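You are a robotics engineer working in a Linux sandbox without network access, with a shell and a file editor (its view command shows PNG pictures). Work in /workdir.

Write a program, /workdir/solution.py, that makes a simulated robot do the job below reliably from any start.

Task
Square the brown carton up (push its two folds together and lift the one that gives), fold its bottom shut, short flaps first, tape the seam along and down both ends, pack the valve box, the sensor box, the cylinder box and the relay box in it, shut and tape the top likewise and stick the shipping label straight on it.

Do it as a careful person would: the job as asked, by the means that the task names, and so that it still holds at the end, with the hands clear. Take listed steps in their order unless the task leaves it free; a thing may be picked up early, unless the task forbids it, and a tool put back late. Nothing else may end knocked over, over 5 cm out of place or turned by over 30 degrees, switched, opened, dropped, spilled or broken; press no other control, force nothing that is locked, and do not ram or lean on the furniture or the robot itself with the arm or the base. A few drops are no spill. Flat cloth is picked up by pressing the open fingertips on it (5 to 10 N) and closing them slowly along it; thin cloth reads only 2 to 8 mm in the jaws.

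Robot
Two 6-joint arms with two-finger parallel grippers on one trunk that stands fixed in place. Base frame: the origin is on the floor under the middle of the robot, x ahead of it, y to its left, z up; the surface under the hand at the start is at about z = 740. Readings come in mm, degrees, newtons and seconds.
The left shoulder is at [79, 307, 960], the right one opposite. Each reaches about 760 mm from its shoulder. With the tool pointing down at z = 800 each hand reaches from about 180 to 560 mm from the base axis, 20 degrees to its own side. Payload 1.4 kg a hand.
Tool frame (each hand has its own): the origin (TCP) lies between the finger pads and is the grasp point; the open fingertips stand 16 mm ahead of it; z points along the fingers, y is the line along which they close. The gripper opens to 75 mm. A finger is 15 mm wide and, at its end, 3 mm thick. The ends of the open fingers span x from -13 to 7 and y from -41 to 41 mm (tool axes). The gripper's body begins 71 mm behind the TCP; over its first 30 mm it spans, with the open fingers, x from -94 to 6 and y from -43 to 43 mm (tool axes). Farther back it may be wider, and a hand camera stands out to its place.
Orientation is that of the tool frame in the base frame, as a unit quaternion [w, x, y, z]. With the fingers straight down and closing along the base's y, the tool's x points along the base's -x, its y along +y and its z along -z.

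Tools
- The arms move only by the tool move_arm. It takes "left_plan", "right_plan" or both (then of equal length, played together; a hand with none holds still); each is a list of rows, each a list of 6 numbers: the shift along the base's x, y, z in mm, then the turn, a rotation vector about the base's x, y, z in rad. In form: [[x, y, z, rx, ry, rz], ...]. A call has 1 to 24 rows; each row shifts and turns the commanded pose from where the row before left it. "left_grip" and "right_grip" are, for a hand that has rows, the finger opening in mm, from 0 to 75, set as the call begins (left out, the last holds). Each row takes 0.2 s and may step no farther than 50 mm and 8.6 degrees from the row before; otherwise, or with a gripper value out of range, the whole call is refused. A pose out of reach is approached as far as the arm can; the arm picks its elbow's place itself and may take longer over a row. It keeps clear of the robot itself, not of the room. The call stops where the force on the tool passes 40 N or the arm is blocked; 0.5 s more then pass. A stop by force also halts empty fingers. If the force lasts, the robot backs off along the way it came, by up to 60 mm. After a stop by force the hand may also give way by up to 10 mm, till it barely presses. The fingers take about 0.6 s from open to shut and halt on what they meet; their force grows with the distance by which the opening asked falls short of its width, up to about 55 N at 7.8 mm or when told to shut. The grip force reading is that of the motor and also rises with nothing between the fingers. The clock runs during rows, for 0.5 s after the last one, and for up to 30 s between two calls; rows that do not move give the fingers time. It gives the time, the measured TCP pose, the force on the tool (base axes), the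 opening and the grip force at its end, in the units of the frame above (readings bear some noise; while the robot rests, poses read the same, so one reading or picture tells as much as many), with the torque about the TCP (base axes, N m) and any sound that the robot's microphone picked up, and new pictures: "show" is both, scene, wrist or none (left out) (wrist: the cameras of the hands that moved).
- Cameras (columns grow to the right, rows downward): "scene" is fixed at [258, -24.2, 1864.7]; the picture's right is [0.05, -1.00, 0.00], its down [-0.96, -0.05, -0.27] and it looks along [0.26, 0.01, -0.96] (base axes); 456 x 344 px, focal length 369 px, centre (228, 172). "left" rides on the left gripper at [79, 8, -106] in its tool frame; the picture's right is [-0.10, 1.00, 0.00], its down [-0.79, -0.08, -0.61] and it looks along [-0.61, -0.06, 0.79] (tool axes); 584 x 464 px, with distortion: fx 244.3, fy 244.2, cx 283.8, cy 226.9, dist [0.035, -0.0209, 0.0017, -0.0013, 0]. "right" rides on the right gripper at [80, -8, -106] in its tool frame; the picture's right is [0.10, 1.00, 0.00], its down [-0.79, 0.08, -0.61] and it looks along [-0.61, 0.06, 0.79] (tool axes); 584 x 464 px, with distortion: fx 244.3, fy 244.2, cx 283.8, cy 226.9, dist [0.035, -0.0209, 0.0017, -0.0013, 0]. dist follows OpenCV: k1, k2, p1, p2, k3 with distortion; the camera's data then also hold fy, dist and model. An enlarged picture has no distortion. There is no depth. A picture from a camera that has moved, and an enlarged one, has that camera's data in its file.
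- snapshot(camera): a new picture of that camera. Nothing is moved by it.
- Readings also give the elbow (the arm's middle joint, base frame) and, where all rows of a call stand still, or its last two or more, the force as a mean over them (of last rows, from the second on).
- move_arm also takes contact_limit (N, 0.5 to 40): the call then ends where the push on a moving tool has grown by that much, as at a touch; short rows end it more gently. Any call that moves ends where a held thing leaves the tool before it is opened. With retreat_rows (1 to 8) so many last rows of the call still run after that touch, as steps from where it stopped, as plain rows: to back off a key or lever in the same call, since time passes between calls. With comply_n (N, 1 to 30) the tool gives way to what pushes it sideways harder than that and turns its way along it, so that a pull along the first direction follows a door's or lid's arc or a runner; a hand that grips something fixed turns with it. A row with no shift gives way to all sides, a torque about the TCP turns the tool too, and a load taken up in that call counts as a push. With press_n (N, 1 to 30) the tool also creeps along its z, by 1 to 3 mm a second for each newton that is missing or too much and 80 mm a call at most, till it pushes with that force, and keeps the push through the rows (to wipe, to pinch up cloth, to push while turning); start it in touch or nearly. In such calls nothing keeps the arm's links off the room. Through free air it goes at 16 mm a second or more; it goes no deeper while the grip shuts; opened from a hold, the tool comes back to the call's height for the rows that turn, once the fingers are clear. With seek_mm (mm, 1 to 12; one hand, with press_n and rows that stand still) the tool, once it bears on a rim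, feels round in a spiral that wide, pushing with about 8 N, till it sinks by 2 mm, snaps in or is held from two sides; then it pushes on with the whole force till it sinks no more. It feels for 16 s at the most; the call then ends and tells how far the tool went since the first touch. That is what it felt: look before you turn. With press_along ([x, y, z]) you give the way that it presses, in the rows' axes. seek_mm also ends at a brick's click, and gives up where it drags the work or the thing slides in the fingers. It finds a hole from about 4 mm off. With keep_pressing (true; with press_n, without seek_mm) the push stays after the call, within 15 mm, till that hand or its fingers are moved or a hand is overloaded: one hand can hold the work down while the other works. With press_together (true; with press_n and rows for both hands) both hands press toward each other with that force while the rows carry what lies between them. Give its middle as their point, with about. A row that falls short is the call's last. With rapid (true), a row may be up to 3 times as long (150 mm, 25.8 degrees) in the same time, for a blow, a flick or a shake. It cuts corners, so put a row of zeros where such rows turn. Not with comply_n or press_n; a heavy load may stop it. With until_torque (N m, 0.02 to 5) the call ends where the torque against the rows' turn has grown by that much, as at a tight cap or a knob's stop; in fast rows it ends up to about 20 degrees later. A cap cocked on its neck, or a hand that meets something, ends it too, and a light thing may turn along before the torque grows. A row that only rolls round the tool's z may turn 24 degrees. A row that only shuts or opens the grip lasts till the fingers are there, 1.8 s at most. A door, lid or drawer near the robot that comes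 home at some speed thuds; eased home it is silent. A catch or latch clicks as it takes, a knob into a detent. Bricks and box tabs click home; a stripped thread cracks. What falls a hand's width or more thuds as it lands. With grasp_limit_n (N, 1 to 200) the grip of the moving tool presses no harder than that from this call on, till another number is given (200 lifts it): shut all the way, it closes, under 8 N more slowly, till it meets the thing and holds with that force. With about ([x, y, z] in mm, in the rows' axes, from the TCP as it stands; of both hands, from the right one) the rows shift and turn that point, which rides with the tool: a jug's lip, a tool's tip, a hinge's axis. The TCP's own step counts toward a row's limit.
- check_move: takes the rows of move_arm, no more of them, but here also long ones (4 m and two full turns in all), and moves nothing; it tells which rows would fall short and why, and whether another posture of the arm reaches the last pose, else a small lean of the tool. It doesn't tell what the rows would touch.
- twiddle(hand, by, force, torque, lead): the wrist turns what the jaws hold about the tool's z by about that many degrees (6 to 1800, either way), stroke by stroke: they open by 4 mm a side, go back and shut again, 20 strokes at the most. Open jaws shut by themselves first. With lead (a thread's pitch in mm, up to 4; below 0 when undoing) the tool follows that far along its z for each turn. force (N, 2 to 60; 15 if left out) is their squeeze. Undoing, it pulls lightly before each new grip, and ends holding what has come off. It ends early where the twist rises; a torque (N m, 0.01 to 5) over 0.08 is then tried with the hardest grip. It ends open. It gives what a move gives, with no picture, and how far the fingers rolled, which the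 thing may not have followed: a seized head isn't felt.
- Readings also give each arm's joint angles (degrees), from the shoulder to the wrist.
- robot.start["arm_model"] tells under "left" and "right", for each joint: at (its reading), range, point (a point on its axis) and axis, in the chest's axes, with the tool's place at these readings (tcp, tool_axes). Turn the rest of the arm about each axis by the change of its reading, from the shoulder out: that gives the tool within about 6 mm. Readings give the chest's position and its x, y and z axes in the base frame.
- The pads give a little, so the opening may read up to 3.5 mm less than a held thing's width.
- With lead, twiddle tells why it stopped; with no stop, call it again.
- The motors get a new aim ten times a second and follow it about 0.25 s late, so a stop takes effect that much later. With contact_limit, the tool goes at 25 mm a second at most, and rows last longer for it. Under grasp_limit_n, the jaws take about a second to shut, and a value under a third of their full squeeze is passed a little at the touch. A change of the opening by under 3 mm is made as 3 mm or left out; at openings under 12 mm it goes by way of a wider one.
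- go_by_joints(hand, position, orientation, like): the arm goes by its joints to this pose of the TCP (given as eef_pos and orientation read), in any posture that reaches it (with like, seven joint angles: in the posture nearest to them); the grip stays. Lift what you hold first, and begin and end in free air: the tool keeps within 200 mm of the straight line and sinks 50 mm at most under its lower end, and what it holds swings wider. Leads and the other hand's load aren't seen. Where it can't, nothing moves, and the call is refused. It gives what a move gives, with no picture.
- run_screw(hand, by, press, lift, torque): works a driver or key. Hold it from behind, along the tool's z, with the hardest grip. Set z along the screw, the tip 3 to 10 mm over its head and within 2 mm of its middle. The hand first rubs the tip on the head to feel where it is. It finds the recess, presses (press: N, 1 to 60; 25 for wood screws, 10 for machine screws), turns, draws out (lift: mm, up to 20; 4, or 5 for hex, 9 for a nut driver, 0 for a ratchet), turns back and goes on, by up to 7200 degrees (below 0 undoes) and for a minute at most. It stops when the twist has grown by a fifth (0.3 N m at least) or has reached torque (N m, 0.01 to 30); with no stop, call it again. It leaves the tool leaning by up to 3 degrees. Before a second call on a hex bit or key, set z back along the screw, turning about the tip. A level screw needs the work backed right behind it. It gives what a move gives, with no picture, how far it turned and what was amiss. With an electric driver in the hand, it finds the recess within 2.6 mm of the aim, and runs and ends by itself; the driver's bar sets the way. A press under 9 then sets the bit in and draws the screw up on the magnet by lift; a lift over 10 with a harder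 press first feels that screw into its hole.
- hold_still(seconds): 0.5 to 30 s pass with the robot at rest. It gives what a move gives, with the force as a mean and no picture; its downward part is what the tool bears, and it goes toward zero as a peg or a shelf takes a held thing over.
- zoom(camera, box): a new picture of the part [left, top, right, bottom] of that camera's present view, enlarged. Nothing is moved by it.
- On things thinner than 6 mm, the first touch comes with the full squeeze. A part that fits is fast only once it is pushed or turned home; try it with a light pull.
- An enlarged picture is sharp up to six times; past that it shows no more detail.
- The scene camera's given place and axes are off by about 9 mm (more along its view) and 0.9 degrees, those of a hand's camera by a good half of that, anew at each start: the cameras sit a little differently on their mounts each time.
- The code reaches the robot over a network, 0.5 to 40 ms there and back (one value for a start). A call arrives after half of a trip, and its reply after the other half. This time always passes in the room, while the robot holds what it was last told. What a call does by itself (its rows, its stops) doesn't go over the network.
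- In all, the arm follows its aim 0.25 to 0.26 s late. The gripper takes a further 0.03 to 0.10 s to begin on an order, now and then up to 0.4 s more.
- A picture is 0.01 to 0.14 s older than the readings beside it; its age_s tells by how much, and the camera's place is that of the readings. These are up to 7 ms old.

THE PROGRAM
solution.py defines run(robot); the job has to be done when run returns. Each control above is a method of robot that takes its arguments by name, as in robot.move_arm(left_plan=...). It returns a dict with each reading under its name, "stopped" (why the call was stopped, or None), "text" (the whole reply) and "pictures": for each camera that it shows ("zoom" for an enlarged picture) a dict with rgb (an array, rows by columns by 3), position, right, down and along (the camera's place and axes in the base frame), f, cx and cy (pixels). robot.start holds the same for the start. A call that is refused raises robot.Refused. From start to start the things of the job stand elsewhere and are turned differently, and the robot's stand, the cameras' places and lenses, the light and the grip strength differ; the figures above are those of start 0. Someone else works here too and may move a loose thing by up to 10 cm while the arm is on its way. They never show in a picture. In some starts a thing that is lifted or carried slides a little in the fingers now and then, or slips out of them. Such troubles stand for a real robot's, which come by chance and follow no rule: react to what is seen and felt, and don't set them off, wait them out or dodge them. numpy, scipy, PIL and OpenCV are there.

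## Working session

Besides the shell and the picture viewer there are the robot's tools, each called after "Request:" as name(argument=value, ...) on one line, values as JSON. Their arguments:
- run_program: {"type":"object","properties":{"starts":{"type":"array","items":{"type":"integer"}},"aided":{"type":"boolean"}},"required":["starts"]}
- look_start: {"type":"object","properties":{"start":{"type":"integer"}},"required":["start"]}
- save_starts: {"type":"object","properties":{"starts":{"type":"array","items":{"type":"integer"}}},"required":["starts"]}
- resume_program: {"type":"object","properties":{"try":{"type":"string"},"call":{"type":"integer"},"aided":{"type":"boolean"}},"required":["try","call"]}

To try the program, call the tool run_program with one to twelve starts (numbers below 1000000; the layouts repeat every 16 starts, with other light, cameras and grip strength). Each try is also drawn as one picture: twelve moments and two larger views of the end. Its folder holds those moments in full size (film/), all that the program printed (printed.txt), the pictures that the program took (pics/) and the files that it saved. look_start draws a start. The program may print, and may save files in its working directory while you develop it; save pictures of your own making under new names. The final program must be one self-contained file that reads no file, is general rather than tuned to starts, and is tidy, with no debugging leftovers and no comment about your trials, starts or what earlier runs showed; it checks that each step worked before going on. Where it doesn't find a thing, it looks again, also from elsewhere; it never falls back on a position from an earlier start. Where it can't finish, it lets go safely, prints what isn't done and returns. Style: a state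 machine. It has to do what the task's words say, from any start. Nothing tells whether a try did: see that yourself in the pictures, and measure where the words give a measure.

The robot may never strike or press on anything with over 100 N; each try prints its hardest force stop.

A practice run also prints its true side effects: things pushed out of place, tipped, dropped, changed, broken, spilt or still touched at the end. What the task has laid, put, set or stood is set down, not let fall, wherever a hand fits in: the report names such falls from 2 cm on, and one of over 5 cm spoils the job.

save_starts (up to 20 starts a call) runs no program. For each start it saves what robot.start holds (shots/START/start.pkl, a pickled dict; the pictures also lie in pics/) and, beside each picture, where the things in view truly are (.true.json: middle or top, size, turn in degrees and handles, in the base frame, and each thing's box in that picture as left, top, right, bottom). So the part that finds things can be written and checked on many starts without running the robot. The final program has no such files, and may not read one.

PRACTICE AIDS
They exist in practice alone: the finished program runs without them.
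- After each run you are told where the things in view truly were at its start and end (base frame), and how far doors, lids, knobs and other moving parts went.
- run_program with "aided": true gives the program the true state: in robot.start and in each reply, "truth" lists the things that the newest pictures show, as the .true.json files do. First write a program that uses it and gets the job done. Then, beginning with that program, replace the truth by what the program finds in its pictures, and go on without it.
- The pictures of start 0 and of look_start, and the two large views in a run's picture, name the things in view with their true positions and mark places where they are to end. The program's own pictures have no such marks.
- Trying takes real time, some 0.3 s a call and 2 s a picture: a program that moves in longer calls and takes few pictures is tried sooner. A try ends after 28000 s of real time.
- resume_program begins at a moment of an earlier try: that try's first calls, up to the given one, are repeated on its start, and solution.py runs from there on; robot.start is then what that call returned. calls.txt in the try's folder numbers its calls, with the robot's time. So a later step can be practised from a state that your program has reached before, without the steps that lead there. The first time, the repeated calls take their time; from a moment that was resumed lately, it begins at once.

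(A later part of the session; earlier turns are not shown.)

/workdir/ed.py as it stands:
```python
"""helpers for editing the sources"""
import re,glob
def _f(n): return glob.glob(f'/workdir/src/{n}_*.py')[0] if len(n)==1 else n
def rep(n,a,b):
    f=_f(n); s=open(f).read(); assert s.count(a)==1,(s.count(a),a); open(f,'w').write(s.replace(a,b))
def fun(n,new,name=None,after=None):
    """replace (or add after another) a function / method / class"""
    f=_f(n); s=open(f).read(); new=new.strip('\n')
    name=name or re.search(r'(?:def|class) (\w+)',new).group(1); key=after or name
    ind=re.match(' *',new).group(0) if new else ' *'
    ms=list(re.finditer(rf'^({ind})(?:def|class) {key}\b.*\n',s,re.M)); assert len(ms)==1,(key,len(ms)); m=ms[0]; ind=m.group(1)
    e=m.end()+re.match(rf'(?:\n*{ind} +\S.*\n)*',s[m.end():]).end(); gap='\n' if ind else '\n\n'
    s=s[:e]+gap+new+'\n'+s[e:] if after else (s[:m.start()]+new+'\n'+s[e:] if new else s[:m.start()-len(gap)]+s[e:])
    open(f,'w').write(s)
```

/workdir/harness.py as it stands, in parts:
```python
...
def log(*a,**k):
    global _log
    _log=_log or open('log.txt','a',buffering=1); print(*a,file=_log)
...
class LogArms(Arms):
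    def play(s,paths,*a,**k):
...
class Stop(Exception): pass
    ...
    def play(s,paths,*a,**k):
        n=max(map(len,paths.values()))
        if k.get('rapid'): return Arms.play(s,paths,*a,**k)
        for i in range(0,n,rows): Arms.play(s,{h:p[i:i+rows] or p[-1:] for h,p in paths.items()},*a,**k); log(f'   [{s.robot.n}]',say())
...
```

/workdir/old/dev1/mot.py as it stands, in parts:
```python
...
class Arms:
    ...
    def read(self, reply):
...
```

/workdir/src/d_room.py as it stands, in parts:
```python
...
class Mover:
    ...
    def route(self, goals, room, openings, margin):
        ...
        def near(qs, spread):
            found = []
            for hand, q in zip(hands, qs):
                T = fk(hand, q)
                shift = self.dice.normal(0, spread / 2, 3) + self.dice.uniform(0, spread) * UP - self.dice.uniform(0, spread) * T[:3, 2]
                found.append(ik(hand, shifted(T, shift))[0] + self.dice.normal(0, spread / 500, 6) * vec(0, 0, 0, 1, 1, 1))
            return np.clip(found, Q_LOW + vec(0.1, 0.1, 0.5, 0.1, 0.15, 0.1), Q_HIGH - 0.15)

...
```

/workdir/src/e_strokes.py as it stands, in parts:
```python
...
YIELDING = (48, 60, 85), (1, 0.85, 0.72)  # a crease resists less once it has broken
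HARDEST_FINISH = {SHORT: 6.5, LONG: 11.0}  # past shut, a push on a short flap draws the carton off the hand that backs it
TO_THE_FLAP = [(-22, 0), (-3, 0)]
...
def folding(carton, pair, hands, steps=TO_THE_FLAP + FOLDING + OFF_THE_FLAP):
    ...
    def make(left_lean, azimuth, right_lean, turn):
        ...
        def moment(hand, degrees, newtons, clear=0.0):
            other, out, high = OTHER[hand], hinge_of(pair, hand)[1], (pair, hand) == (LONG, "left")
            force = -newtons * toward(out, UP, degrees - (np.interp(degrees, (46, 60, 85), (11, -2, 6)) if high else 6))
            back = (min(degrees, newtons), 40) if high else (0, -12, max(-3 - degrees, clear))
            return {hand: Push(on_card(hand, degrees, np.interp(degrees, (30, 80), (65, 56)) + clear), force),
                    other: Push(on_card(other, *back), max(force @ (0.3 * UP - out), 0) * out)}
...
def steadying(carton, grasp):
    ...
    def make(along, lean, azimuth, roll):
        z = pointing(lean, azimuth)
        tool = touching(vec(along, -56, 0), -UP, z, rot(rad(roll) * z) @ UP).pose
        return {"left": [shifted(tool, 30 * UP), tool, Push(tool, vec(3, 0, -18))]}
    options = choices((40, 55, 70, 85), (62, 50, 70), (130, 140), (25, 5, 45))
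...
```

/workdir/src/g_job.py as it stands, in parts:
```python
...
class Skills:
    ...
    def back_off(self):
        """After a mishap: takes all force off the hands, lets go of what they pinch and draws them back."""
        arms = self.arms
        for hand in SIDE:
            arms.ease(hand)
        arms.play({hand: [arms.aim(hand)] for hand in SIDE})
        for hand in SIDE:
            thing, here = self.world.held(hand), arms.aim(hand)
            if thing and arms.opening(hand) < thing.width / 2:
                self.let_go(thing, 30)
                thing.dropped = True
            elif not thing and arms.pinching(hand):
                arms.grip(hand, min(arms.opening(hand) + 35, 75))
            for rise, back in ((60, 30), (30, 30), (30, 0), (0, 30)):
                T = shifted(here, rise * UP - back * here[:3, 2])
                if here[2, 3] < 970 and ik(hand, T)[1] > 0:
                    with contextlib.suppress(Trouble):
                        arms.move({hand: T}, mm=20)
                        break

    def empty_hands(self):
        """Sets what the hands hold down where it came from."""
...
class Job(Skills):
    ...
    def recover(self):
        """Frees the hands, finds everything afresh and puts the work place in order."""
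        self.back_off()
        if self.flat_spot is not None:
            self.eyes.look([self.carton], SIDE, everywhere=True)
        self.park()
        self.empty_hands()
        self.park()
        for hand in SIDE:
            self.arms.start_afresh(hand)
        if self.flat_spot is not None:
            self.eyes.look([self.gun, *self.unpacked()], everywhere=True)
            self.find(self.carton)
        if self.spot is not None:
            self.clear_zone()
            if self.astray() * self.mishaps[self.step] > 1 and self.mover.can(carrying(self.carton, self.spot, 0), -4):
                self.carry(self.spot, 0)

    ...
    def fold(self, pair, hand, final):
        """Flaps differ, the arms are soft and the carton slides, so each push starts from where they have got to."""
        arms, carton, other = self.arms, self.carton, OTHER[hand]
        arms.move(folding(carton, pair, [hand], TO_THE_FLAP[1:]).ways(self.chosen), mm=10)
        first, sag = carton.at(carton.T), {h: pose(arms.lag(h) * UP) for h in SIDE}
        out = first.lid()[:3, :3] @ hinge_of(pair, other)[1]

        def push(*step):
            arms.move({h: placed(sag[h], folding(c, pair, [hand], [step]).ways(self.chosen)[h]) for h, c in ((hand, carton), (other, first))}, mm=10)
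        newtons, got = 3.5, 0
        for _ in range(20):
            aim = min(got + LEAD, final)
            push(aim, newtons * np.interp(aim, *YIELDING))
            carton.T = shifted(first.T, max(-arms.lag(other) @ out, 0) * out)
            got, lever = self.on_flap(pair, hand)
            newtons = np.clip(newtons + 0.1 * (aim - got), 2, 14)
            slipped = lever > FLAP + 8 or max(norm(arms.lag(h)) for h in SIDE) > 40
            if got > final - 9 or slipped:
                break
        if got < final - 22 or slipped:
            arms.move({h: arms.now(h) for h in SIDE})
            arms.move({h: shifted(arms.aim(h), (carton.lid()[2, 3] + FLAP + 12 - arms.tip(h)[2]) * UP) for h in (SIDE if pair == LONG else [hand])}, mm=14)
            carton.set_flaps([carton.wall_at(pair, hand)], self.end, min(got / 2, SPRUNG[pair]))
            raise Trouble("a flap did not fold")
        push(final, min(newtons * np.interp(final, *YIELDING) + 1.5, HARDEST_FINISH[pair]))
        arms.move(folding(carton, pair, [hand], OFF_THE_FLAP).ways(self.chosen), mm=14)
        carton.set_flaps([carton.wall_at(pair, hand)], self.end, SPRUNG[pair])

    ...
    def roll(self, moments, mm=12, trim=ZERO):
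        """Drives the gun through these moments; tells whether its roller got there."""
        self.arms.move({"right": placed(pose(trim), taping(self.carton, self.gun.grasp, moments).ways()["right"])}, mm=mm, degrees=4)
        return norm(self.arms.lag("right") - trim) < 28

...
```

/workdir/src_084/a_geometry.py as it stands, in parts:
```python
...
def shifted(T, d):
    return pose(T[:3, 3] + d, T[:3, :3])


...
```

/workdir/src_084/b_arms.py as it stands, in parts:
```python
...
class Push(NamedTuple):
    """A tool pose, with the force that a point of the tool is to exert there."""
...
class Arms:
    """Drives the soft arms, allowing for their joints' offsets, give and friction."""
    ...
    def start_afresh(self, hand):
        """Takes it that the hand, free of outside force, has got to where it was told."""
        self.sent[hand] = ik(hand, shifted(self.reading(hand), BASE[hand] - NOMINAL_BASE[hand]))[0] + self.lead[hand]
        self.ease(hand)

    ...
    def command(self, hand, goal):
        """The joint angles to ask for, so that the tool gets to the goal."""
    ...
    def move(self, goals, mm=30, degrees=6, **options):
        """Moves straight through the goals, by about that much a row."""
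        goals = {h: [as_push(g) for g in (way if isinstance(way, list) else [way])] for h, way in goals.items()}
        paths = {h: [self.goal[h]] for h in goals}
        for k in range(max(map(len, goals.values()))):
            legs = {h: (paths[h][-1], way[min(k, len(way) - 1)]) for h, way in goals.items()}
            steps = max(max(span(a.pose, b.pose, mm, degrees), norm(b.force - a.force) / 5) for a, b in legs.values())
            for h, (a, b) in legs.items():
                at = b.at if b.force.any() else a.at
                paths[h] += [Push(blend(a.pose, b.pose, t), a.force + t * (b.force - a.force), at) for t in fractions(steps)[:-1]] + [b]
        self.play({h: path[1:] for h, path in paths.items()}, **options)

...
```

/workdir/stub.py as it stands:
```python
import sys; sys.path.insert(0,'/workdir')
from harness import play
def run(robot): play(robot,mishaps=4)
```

```bash
cd /workdir && cp -r src src_087 && cat > e1.py <<'EOF'
from ed import *
rep('b',"norm(b.force - a.force) / 5)","norm(b.force - a.force) / 6)")
rep('e',"Push(tool, vec(3, 0, -18))","Push(tool, vec(3, 0, -16))")
rep('e',"(11, -2, 6)","(11, 5, 6)")
rep('e',"LONG: 11.0}","LONG: 9.0}")
rep('g',"newtons + 0.1 * (aim - got), 2, 14)","newtons + 0.1 * (aim - got), 2, 12.5)")
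rep('d',"vec(0.1, 0.1, 0.5, 0.1, 0.15, 0.1)","vec(0.1, 0.1, 0.75, 0.1, 0.15, 0.1)")
fun('b','''
    def line_up(self, hand):
        """In free air: tells the arm its goal outright, since after a stop it is not known just what it holds to."""
        q = self.command(hand, self.goal[hand])
        T = shifted(fk(hand, q), NOMINAL_BASE[hand] - BASE[hand])
        orientation = np.roll(Rotation.from_matrix(T[:3, :3]).as_quat(), 1)
        with contextlib.suppress(self.robot.Refused):
            self.reply = self.robot.go_by_joints(hand=hand, position=T[:3, 3].tolist(), orientation=orientation.tolist(),
                                                 like=np.insert(deg(q), 2, 0).tolist())
            self.sent[hand] = q
''',after='start_afresh')
rep('g','''                        arms.move({hand: T}, mm=20)
                        break
''','''                        arms.move({hand: T}, mm=20)
                        break
            arms.line_up(hand)
''')
rep('g','''            self.arms.start_afresh(hand)
''','''            self.arms.line_up(hand)
''')
EOF
./py e1.py; grep -n "^== " runs/087_start4/log.txt | head -30; W=220 ./ctx 087_start4 4 14; grep -rn "go_by_joints" runs/*/calls.txt | head -3 | cut -c1-300
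```

```text
1:== [0] survey t0 wall0 pics0
13:== [3] slide t2 wall21 pics2
42:== [34] slide t61 wall70 pics9
43:== [34] square t61 wall70 pics9
54:== [49] square t103 wall105 pics13
55:== [49] stand t103 wall105 pics13
66:== [62] stand t126 wall125 pics16
67:== [62] fold_short_flaps t126 wall125 pics16
97:== [100] crease t162 wall160 pics25
105:== [110] crease t177 wall172 pics27
115:== [121] fold_long_flaps t190 wall183 pics29
146:== [157] fetch_gun t229 wall217 pics36
157:== [169] fetch_gun t246 wall229 pics38
164:== [177] tape t256 wall237 pics40
205:== [227] tape t344 wall358 pics56
206:== [227] fetch_gun t344 wall358 pics56
213:== [235] tape t355 wall366 pics58
267:== [306] tape t457 wall501 pics85
268:== [306] fetch_gun t457 wall501 pics85
275:== [314] tape t468 wall510 pics87
312:== [361] end t519 wall560 pics105
 [203] approach t309 L lag[-1 0 -3] F[0 -1 0] g29.9 | (428,-195,866) y128 roll180 sq87 lb100 rb98 fb91 bb90
 [206] look l cpu0.5 carton (427,-199,867) y129 roll180 sq87 lb91 rb92 fb91 bb90 err [-0.7 -4 1] [0 0 0.1] 358/369;
 [207] !move_arm: stopped in row 6 (left hand): the arm was blocked (hand on something outside); the commanded pose is now the measured one
 [207] tape t313 L lag[0 0 0] F[0 0 0] g29.9 | (427,-195,866) y128 roll180 sq87 lb100 rb98 fb90 bb90
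!! tape: the arm was stopped (stopped in row 6 (left hand): the arm was blocked (hand on something outside); the commanded pose is now the measured one)
 [208] back_off t313 L lag[-2 0 4] F[0 0 1] g29.6 R lag[-4 5 -10] F[-1 1 -3] g21.8 roller goal[19 3 13] true[7 0 32] 
 [209] back_off t315 L lag[0 -2 19] F[0 0 3] g29.9 | (427,-195,866) y129 roll180 sq87 lb100 rb97 fb90 bb90
 [213] look lr cpu0.7 carton (426,-199,867) y129 roll-180 sq86 lb91 rb92 fb91 bb90 err [-0.7 -4.1 0.9] [-0.1 0 0.4] 374/383;
 [214] park t319 L lag[0 0 14] F[-1 -3 23] g29.9 | (427,-195,866) y129 roll-180 sq87 lb100 rb97 fb90 bb90
 [217] look r cpu0.4 tape gun (364,-118,1067) y-53 err [-0.4 -4.2 2.1] [0.2 0.4 -0.4] 184/198;
 [218] !move_arm: heard: snap
 [220] set_down t337 R lag[-5 8 -10] F[6 -3 -6] g21.8 roller goal[-364 74 -105] true[-363 68 -97] | (427,-195,866) y129 roll-180 sq87 lb91 rb97 fb90 bb90
 [221] set_down t338 R lag[4 3 -4] F[7 -2 -8] g21.8 roller goal[-364 74 -152] true[-358 70 -149] 
 [222] let_go t339 R lag[-1 7 -5] F[6 -2 -5] g41.9 
 [223] set_down t340 R lag[-3 8 -6] F[6 -3 -5] g41.9 
 [224] park t343 R lag[-5 6 -8] F[-2 0 -10] g41.9 | ?
 [225] look cpu0.3 tape gun (450,-561,769) y34 err [-3.1 -4 0] [0 0 -0.3] 170/170; valve box (639,121,758) y171 err [1.7 -4 -0.1] [0 0 -0.3] 52/52; sensor box (494,78,754) y151 err [1.9 -1.4 0] [0 0 0.1] 44/44; cylinder 
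 [226] park t344 L lag[-1 -1 0] F[0 0 0] g29.9 R lag[0 0 0] F[0 0 0] g41.9 
 [227] look cpu0.3 carton (427,-199,867) y128 roll-180 sq86 lb91 rb92 fb91 bb90 err ? 327/328;
runs/088_start4/calls.txt:8:8 10.2 s go_by_joints
runs/088_start4/calls.txt:23:23 28.9 s go_by_joints
```

```bash
cd /workdir && for r in 2 7 8 15 5; do echo "--$r"; grep "^== .* tape \|^!!" runs/087_start$r/log.txt | cut -c1-130; done
cat > solution.py <<'EOF'
import sys; sys.path.insert(0,'/workdir')
from harness import *
def first(job):
    A=job.arms; mv=Arms.move; n=[0]
    def move(s,goals,*a,**k):
        w=goals.get('left')
        if isinstance(w,list) and isinstance(w[-1],Push) and abs(norm(w[-1].force)-16.28)<.05 and n[0]<1:
            n[0]+=1; p=w[-1]; goals={'left':w[:-1]+[p._replace(force=p.force*f) for f in (.3,.6,.9,1.05,1.2)]}
        return mv(s,goals,*a,**k)
    Arms.move=move
import re
def run(robot):
    n=int(re.findall(r'== \[(\d+)\] tape ',open('/workdir/runs/087_start2/log.txt').read())[0])
    play(robot,resume=('087_start2',n),first=first,until='turn_over',mishaps=4)
EOF
```

```text
--2
== [146] tape t211 wall197 pics30
!! tape: the arm was stopped (stopped in row 6 (left hand): the arm was blocked (hand on something outside); the commanded pose is
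!! tape: the arm was stopped (out of reach)
!! tape: the arm was stopped (out of reach)
== [228] tape t325 wall359 pics62
== [236] tape t336 wall368 pics64
!! tape: the arm was stopped (stopped in row 6 (left hand): the arm was blocked (hand on something outside); the commanded pose is
!! tape: the arm was stopped (out of reach)
!! tape: the arm was stopped (out of reach)
!! tape: the arm was stopped (stopped in row 20 (right hand): the held thing left the tool; the commanded pose is now the measured
!! not done: bottom taped, boxes packed, top shut, top taped, tape gun put back, label stuck on
--7
== [162] tape t237 wall215 pics34
!! tape: the arm was stopped (stopped in row 7 (left hand): the arm was blocked (hand on something outside); the commanded pose is
!! tape: the arm was stopped (out of reach)
== [234] tape t331 wall331 pics61
== [242] tape t342 wall340 pics63
!! tape: the arm was stopped (stopped in row 6 (left hand): the arm was blocked (hand on something outside); the commanded pose is
!! tape: the arm was stopped (out of reach)
== [314] tape t441 wall465 pics90
--8
== [172] tape t245 wall215 pics36
!! tape: the arm was stopped (stopped in row 6 (left hand): the arm was blocked (hand on something outside); the commanded pose is
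!! tape: the arm was stopped (out of reach)
!! tape: the arm was stopped (out of reach)
== [256] tape t356 wall367 pics68
== [264] tape t366 wall375 pics70
!! tape: the arm was stopped (stopped in row 12 (left hand): the arm was blocked (hand on something outside); the commanded pose i
!! tape: the arm was stopped (out of reach)
!! not done: bottom taped, boxes packed, top shut, top taped, tape gun put back, label stuck on
--15
== [158] tape t227 wall202 pics32
== [219] tape t341 wall342 pics47
!! tape: the arm was stopped (stopped in row 6 (left hand): the arm was blocked (hand on something outside); the commanded pose is
!! tape: the arm was stopped (out of reach)
== [290] tape t452 wall489 pics74
== [298] tape t462 wall498 pics76
!! tape: the arm was stopped (stopped in row 12 (left hand): the arm was blocked (hand on something outside); the commanded pose i
== [335] tape t501 wall538 pics91
== [343] tape t511 wall545 pics93
!! tape: the arm was stopped (stopped in row 6 (left hand): the arm was blocked (hand on something outside); the commanded pose is
!! tape: the arm was stopped (out of reach)
!! not done: bottom taped, boxes packed, top shut, top taped, tape gun put back, label stuck on
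--5
== [146] tape t206 wall194 pics32
== [473] tape t655 wall636 pics119
!! tape: the arm was stopped (stopped in row 6 (left hand): the arm was blocked (hand on something outside); the commanded pose is
== [536] tape t753 wall759 pics141
== [544] tape t764 wall766 pics143
!! tape: the arm was stopped (stopped in row 12 (left hand): the arm was blocked (hand on something outside); the commanded pose i
== [581] tape t802 wall804 pics158
== [589] tape t812 wall812 pics160
!! tape: the arm was stopped (stopped in row 12 (left hand): the arm was blocked (hand on something outside); the commanded pose i
== [626] tape t852 wall854 pics175
== [634] tape t863 wall861 pics177
!! tape: the arm was stopped (stopped in row 12 (left hand): the arm was blocked (hand on something outside); the commanded pose i
== [671] tape t901 wall905 pics192
```

Request:
resume_program(try="087_start2", call=146, aided=true)

```text
start 2: the program ran to its end; ended at 415 s after 115 calls; force stops 0; side effects: none; picture: runs/089_start2/film.png
truly, at the start (base frame, mm): brown carton middle [520.0, -205.0, 742.0], turned -90.0 degrees; valve box middle [633.0, 165.0, 758.0], turned -150.0 degrees; brown carton inside top [475.0, -205.0, 818.0], turned -90.0 degrees; sensor box middle [423.0, 197.0, 754.0], turned -33.0 degrees; cylinder box middle [495.0, 81.0, 756.0], turned 106.0 degrees; relay box middle [550.0, 277.0, 757.0], turned 53.0 degrees; shipping label middle [665.0, 10.0, 815.0], turned -90.0 degrees; brown carton left bottom flap middle [435.0, -170.0, 748.0], turned to 0.0 degrees (shut 90.0, open 0.0); brown carton front bottom flap middle [431.0, -205.0, 742.0], turned to 0.0 degrees (shut 90.0, open 0.0); brown carton left wall middle [520.0, -170.0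, 748.0], turned to 2.0 degrees (shut 90.0, open 0.0); brown carton back bottom flap middle [431.0, -355.0, 751.0], turned to 0.0 degrees (shut 90.0, open 0.0); brown carton back wall middle [520.0, -355.0, 751.0], turned to 178.0 degrees (shut 90.0, open 0.0); brown carton left top flap middle [605.0, -170.0, 748.0], turned to 0.0 degrees (shut 90.0, open 0.0); brown carton front top flap middle [609.0, -205.0, 742.0], turned to 0.0 degrees (shut 90.0, open 0.0); brown carton back top flap middle [609.0, -355.0, 751.0], turned to 0.0 degrees (shut 90.0, open 0.0); label feeder middle [696.0, 10.0, 777.0], turned -90.0 degrees
truly, at the end (base frame, mm): brown carton middle [380.0, -203.0, 866.0], turned -51.0 degrees; valve box middle [633.0, 165.0, 758.0], turned -150.0 degrees; brown carton inside top [440.0, -154.0, 911.0], turned -51.0 degrees; sensor box middle [423.0, 197.0, 754.0], turned -33.0 degrees; cylinder box middle [510.0, 183.0, 756.0], turned 120.0 degrees; relay box middle [550.0, 277.0, 757.0], turned 53.0 degrees; shipping label middle [665.0, 10.0, 815.0], turned -90.0 degrees; brown carton right wall middle [512.0, -244.0, 866.0], turned to 87.4 degrees (shut 90.0, open 0.0); brown carton left wall middle [371.0, -70.0, 866.0], turned to 87.4 degrees (shut 90.0, open 0.0); brown carton right bottom flap middle [490.0, -213.0, 908.0], turned to 98.4 degrees (shut 90.0, open 0.0); brown carton left bottom flap middle [394.0, -100.0, 907.0], turned to 99.2 degrees (shut 90.0, open 0.0); brown carton left top flap middle [372.0, -70.0, 782.0], turned to 1.1 degrees (shut 90.0, open 0.0); brown carton right top flap middle [512.0, -244.0, 782.0], turned to -0.0 degrees (shut 90.0, open 0.0); brown carton front bottom flap middle [410.0, -179.0,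 917.0], turned to 90.5 degrees (shut 90.0, open 0.0); brown carton back bottom flap middle [474.0, -135.0, 917.0], turned to 90.5 degrees (shut 90.0, open 0.0); brown carton front top flap middle [381.0, -202.0, 778.0], turned to 1.3 degrees (shut 90.0, open 0.0)
truly, parts that move: brown carton left bottom flap turns from 90 (shut) to 0 (open) degrees: 0 at the start, 0 to 172 on the way, 99.2 at the end; brown carton front bottom flap turns from 90 (shut) to 0 (open) degrees: 0 at the start, -0.4 to 90.5 on the way, 90.5 at the end; brown carton left wall turns from 90 (shut) to 0 (open) degrees: 2 at the start, 2 to 135 on the way, 87.4 at the end; brown carton back bottom flap turns from 90 (shut) to 0 (open) degrees: 0 at the start, -11.1 to 90.8 on the way, 90.5 at the end; brown carton back wall turns from 90 (shut) to 0 (open) degrees: 178 at the start, 45 to 178 on the way, 92.6 at the end; brown carton left top flap turns from 90 (shut) to 0 (open) degrees: 0 at the start, 0 to 3.1 on the way, 1.1 at the end; brown carton front top flap turns from 90 (shut) to 0 (open) degrees: 0 at the start, 0 to 4.8 on the way, 1.3 at the end; brown carton back top flap turns from 90 (shut) to 0 (open) degrees: 0 at the start, -0.8 to 6.9 on the way, 0.7 at the end
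tape: the arm was stopped (stopped in row 7 (left hand): the arm was blocked (hand on something outside); the commanded pose is now the measured one)
```

```bash
cd /workdir && W=200 ./ctx 089_start2 3 24; grep "^== " runs/089_start2/log.txt
```

```text
 [175] look l cpu0.5 carton (436,-153,867) y128 roll180 sq87 lb93 rb92 fb90 bb90 err [-5.4 3.4 0.8] [0 -0.2 -0.7] 343/355;
 [176] !move_arm: stopped in row 7 (left hand): the arm was blocked (hand on something outside); the commanded pose is now the measured one
 [176] tape t266 L lag[0 0 0] F[0 0 0] g30.4 | (441,-157,866) y129 roll180 sq87 lb99 rb98 fb90 bb90
!! tape: the arm was stopped (stopped in row 7 (left hand): the arm was blocked (hand on something outside); the commanded pose is now the measured one)
 [177] back_off t267 L lag[-2 -1 4] F[0 0 1] g30.4 R lag[-3 5 -6] F[1 1 -2] g21.8 roller goal[20 8 14] true[5 5 29] 
 [178] back_off t268 L lag[1 0 17] F[0 1 3] g30.4 
 [184] look lr cpu0.7 carton (435,-153,867) y128 roll180 sq87 lb93 rb92 fb90 bb90 err [-6 3.4 0.7] [0.1 0 -0.2] 444/467;
 [185] park t274 L lag[-1 1 1] F[0 0 0] g30.4 
 reconsider tape gun 0.75 same 
 [188] look r cpu4.4 tape gun (368,-71,1056) y-55 err [-6.4 3.3 2.6] [0 0.5 -0.9] 128/171;
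 [189] !move_arm: heard: snap
 [191] set_down t293 R lag[3 1 -1] F[0 1 0] g21.8 roller goal[-505 53 -105] true[-507 54 -127] | (441,-157,866) y128 roll180 sq87 lb93 rb98 fb90 bb90
 [192] set_down t294 R lag[-4 7 -10] F[1 0 -7] g21.8 roller goal[-505 53 -152] true[-513 49 -148] | (441,-157,866) y129 roll-180 sq87 lb93 rb92 fb90 bb90
 [193] let_go t295 R lag[-1 3 0] F[0 0 -1] g41.9 
 [194] set_down t296 R lag[0 2 1] F[1 0 -1] g41.9 | (441,-157,866) y128 roll180 sq87 lb93 rb98 fb90 bb90
 [195] park t299 R lag[0 -1 0] F[0 0 0] g41.9 | ?
 [198] look cpu0.3 tape gun (561,-598,769) y22 err ? 183/189; valve box (632,172,758) y32 err [-0.6 6.7 0] [0.1 0 1.8] 52/52; sensor box (422,209,754) y144 err [-1.1 11.6 0] [0.1 0 -2.8] 42/44; cylind
 [199] look cpu0.3 carton (434,-153,867) y128 roll180 sq86 lb93 rb92 fb90 bb90 err ? 362/363;
== [199] tape t301 wall122 pics16
== [199] fetch_gun t301 wall122 pics16
 [200] approach t304 R lag[-1 0 -1] F[0 0 0] g41.9 | (441,-157,866) y128 roll180 sq87 lb93 rb98 fb90 bb90
 [201] approach t306 R lag[0 1 -1] F[0 0 0] g55.7 
 [204] look r cpu0.4 tape gun (561,-598,769) y22 err [-12.4 2.7 0.1] [0.1 -0.1 -0.6] 227/253;
 [205] take t309 R lag[2 0 -2] F[0 0 0] g55.7 | (441,-157,866) y129 roll-180 sq87 lb93 rb92 fb90 bb90
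 [206] grip t310 R lag[2 -1 -2] F[0 0 0] g21.8 
 [207] take t311 R lag[1 0 2] F[1 0 -1] g21.8 roller goal[-514 54 -105] true[-515 50 -113] | (441,-157,866) y128 roll180 sq87 lb93 rb98 fb90 bb90
== [207] tape t311 wall130 pics18
 [208] approach t314 L lag[3 1 0] F[0 0 0] g30.4 | (441,-157,866) y129 roll180 sq87 lb99 rb98 fb90 bb90
== [146] tape t211 wall0 pics0
== [199] tape t301 wall122 pics16
== [199] fetch_gun t301 wall122 pics16
== [207] tape t311 wall130 pics18
== [247] check_tape t388 wall237 pics27
== [261] turn_over t415 wall265 pics31
== [261] end t415 wall265 pics31
```

```bash
cd /workdir && cp stub.py solution.py && (timeout 500 ./py dry.py 2>&1 | tail -20 | cut -c1-200)
```

```text
0 f(450,-70,92) o(450,-70,92) s(430,-130,118) t(450,-150,128) p(440,-230,112) pack 3 gun 1/1 sim 659 calls 344 pics 136 cpu 13 check_label
1 f(450,-70,92) o(450,-70,92) s(430,-130,118) t(450,-150,128) p(440,-230,112) pack 3 gun 0/0 sim 624 calls 319 pics 129 cpu 14 check_label
2 f(450,-70,92) o(450,-70,92) s(430,-130,118) t(450,-150,128) p(440,-230,112) pack 3 gun 0/0 sim 590 calls 307 pics 127 cpu 15 check_label
3 f(450,-30,76) o(450,-70,92) s(430,-130,118) t(430,-150,128) p(440,-230,112) pack 2 gun 0/0 sim 594 calls 291 pics 123 cpu 15 check_label
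5 f(435,-50,84) o(450,-70,92) s(430,-130,118) t(450,-150,128) p(440,-230,112) pack 3 gun 0/0 sim 603 calls 307 pics 127 cpu 12 check_label
4 f(405,-210,92) o(405,-210,100) s(420,-250,112) t(430,-170,128) p(430,-230,112) pack 2 gun 1/1 sim 637 calls 327 pics 132 cpu 18 check_label
6 f(375,-150,92) o(375,-150,92) s(400,-210,118) t(430,-190,128) p(440,-230,112) pack 2 gun 0/0 sim 617 calls 317 pics 129 cpu 14 check_label
7 f(450,-130,92) o(450,-130,92) s(460,-130,118) t(460,-150,131) p(460,-230,112) pack 4 gun 1/1 sim 661 calls 338 pics 134 cpu 18 check_label
8 f(450,-70,92) o(450,-70,92) s(430,-130,118) t(450,-150,128) p(440,-230,112) pack 3 gun 0/0 sim 638 calls 327 pics 131 cpu 14 check_label
9 f(435,-70,92) o(435,-70,92) s(430,-130,118) t(450,-150,128) p(440,-230,112) pack 2 gun 0/0 sim 625 calls 318 pics 129 cpu 14 check_label
10 f(450,-70,92) o(450,-70,92) s(450,-130,118) t(450,-150,128) p(450,-230,112) pack 4 gun 1/1 sim 672 calls 352 pics 138 cpu 17 check_label
11 f(390,-90,84) o(405,-130,100) s(430,-150,118) t(430,-150,128) p(440,-230,112) pack 4 gun 0/0 sim 629 calls 317 pics 129 cpu 23 check_label
12 f(420,-210,92) o(420,-230,92) s(420,-230,118) t(430,-190,128) p(440,-230,120) pack 2 gun 0/0 sim 611 calls 310 pics 127 cpu 25 check_label
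13 f(450,-70,92) o(450,-70,92) s(430,-130,118) t(450,-150,128) p(440,-230,112) pack 3 gun 0/0 sim 612 calls 317 pics 129 cpu 13 check_label
14 f(435,-70,92) o(435,-70,92) s(430,-130,118) t(450,-150,128) p(440,-230,112) pack 3 gun 0/0 sim 590 calls 307 pics 127 cpu 12 check_label
15 f(450,-70,92) o(450,-70,92) s(430,-130,118) t(450,-150,128) p(440,-230,112) pack 4 gun 0/0 sim 640 calls 325 pics 131 cpu 15 check_label
```

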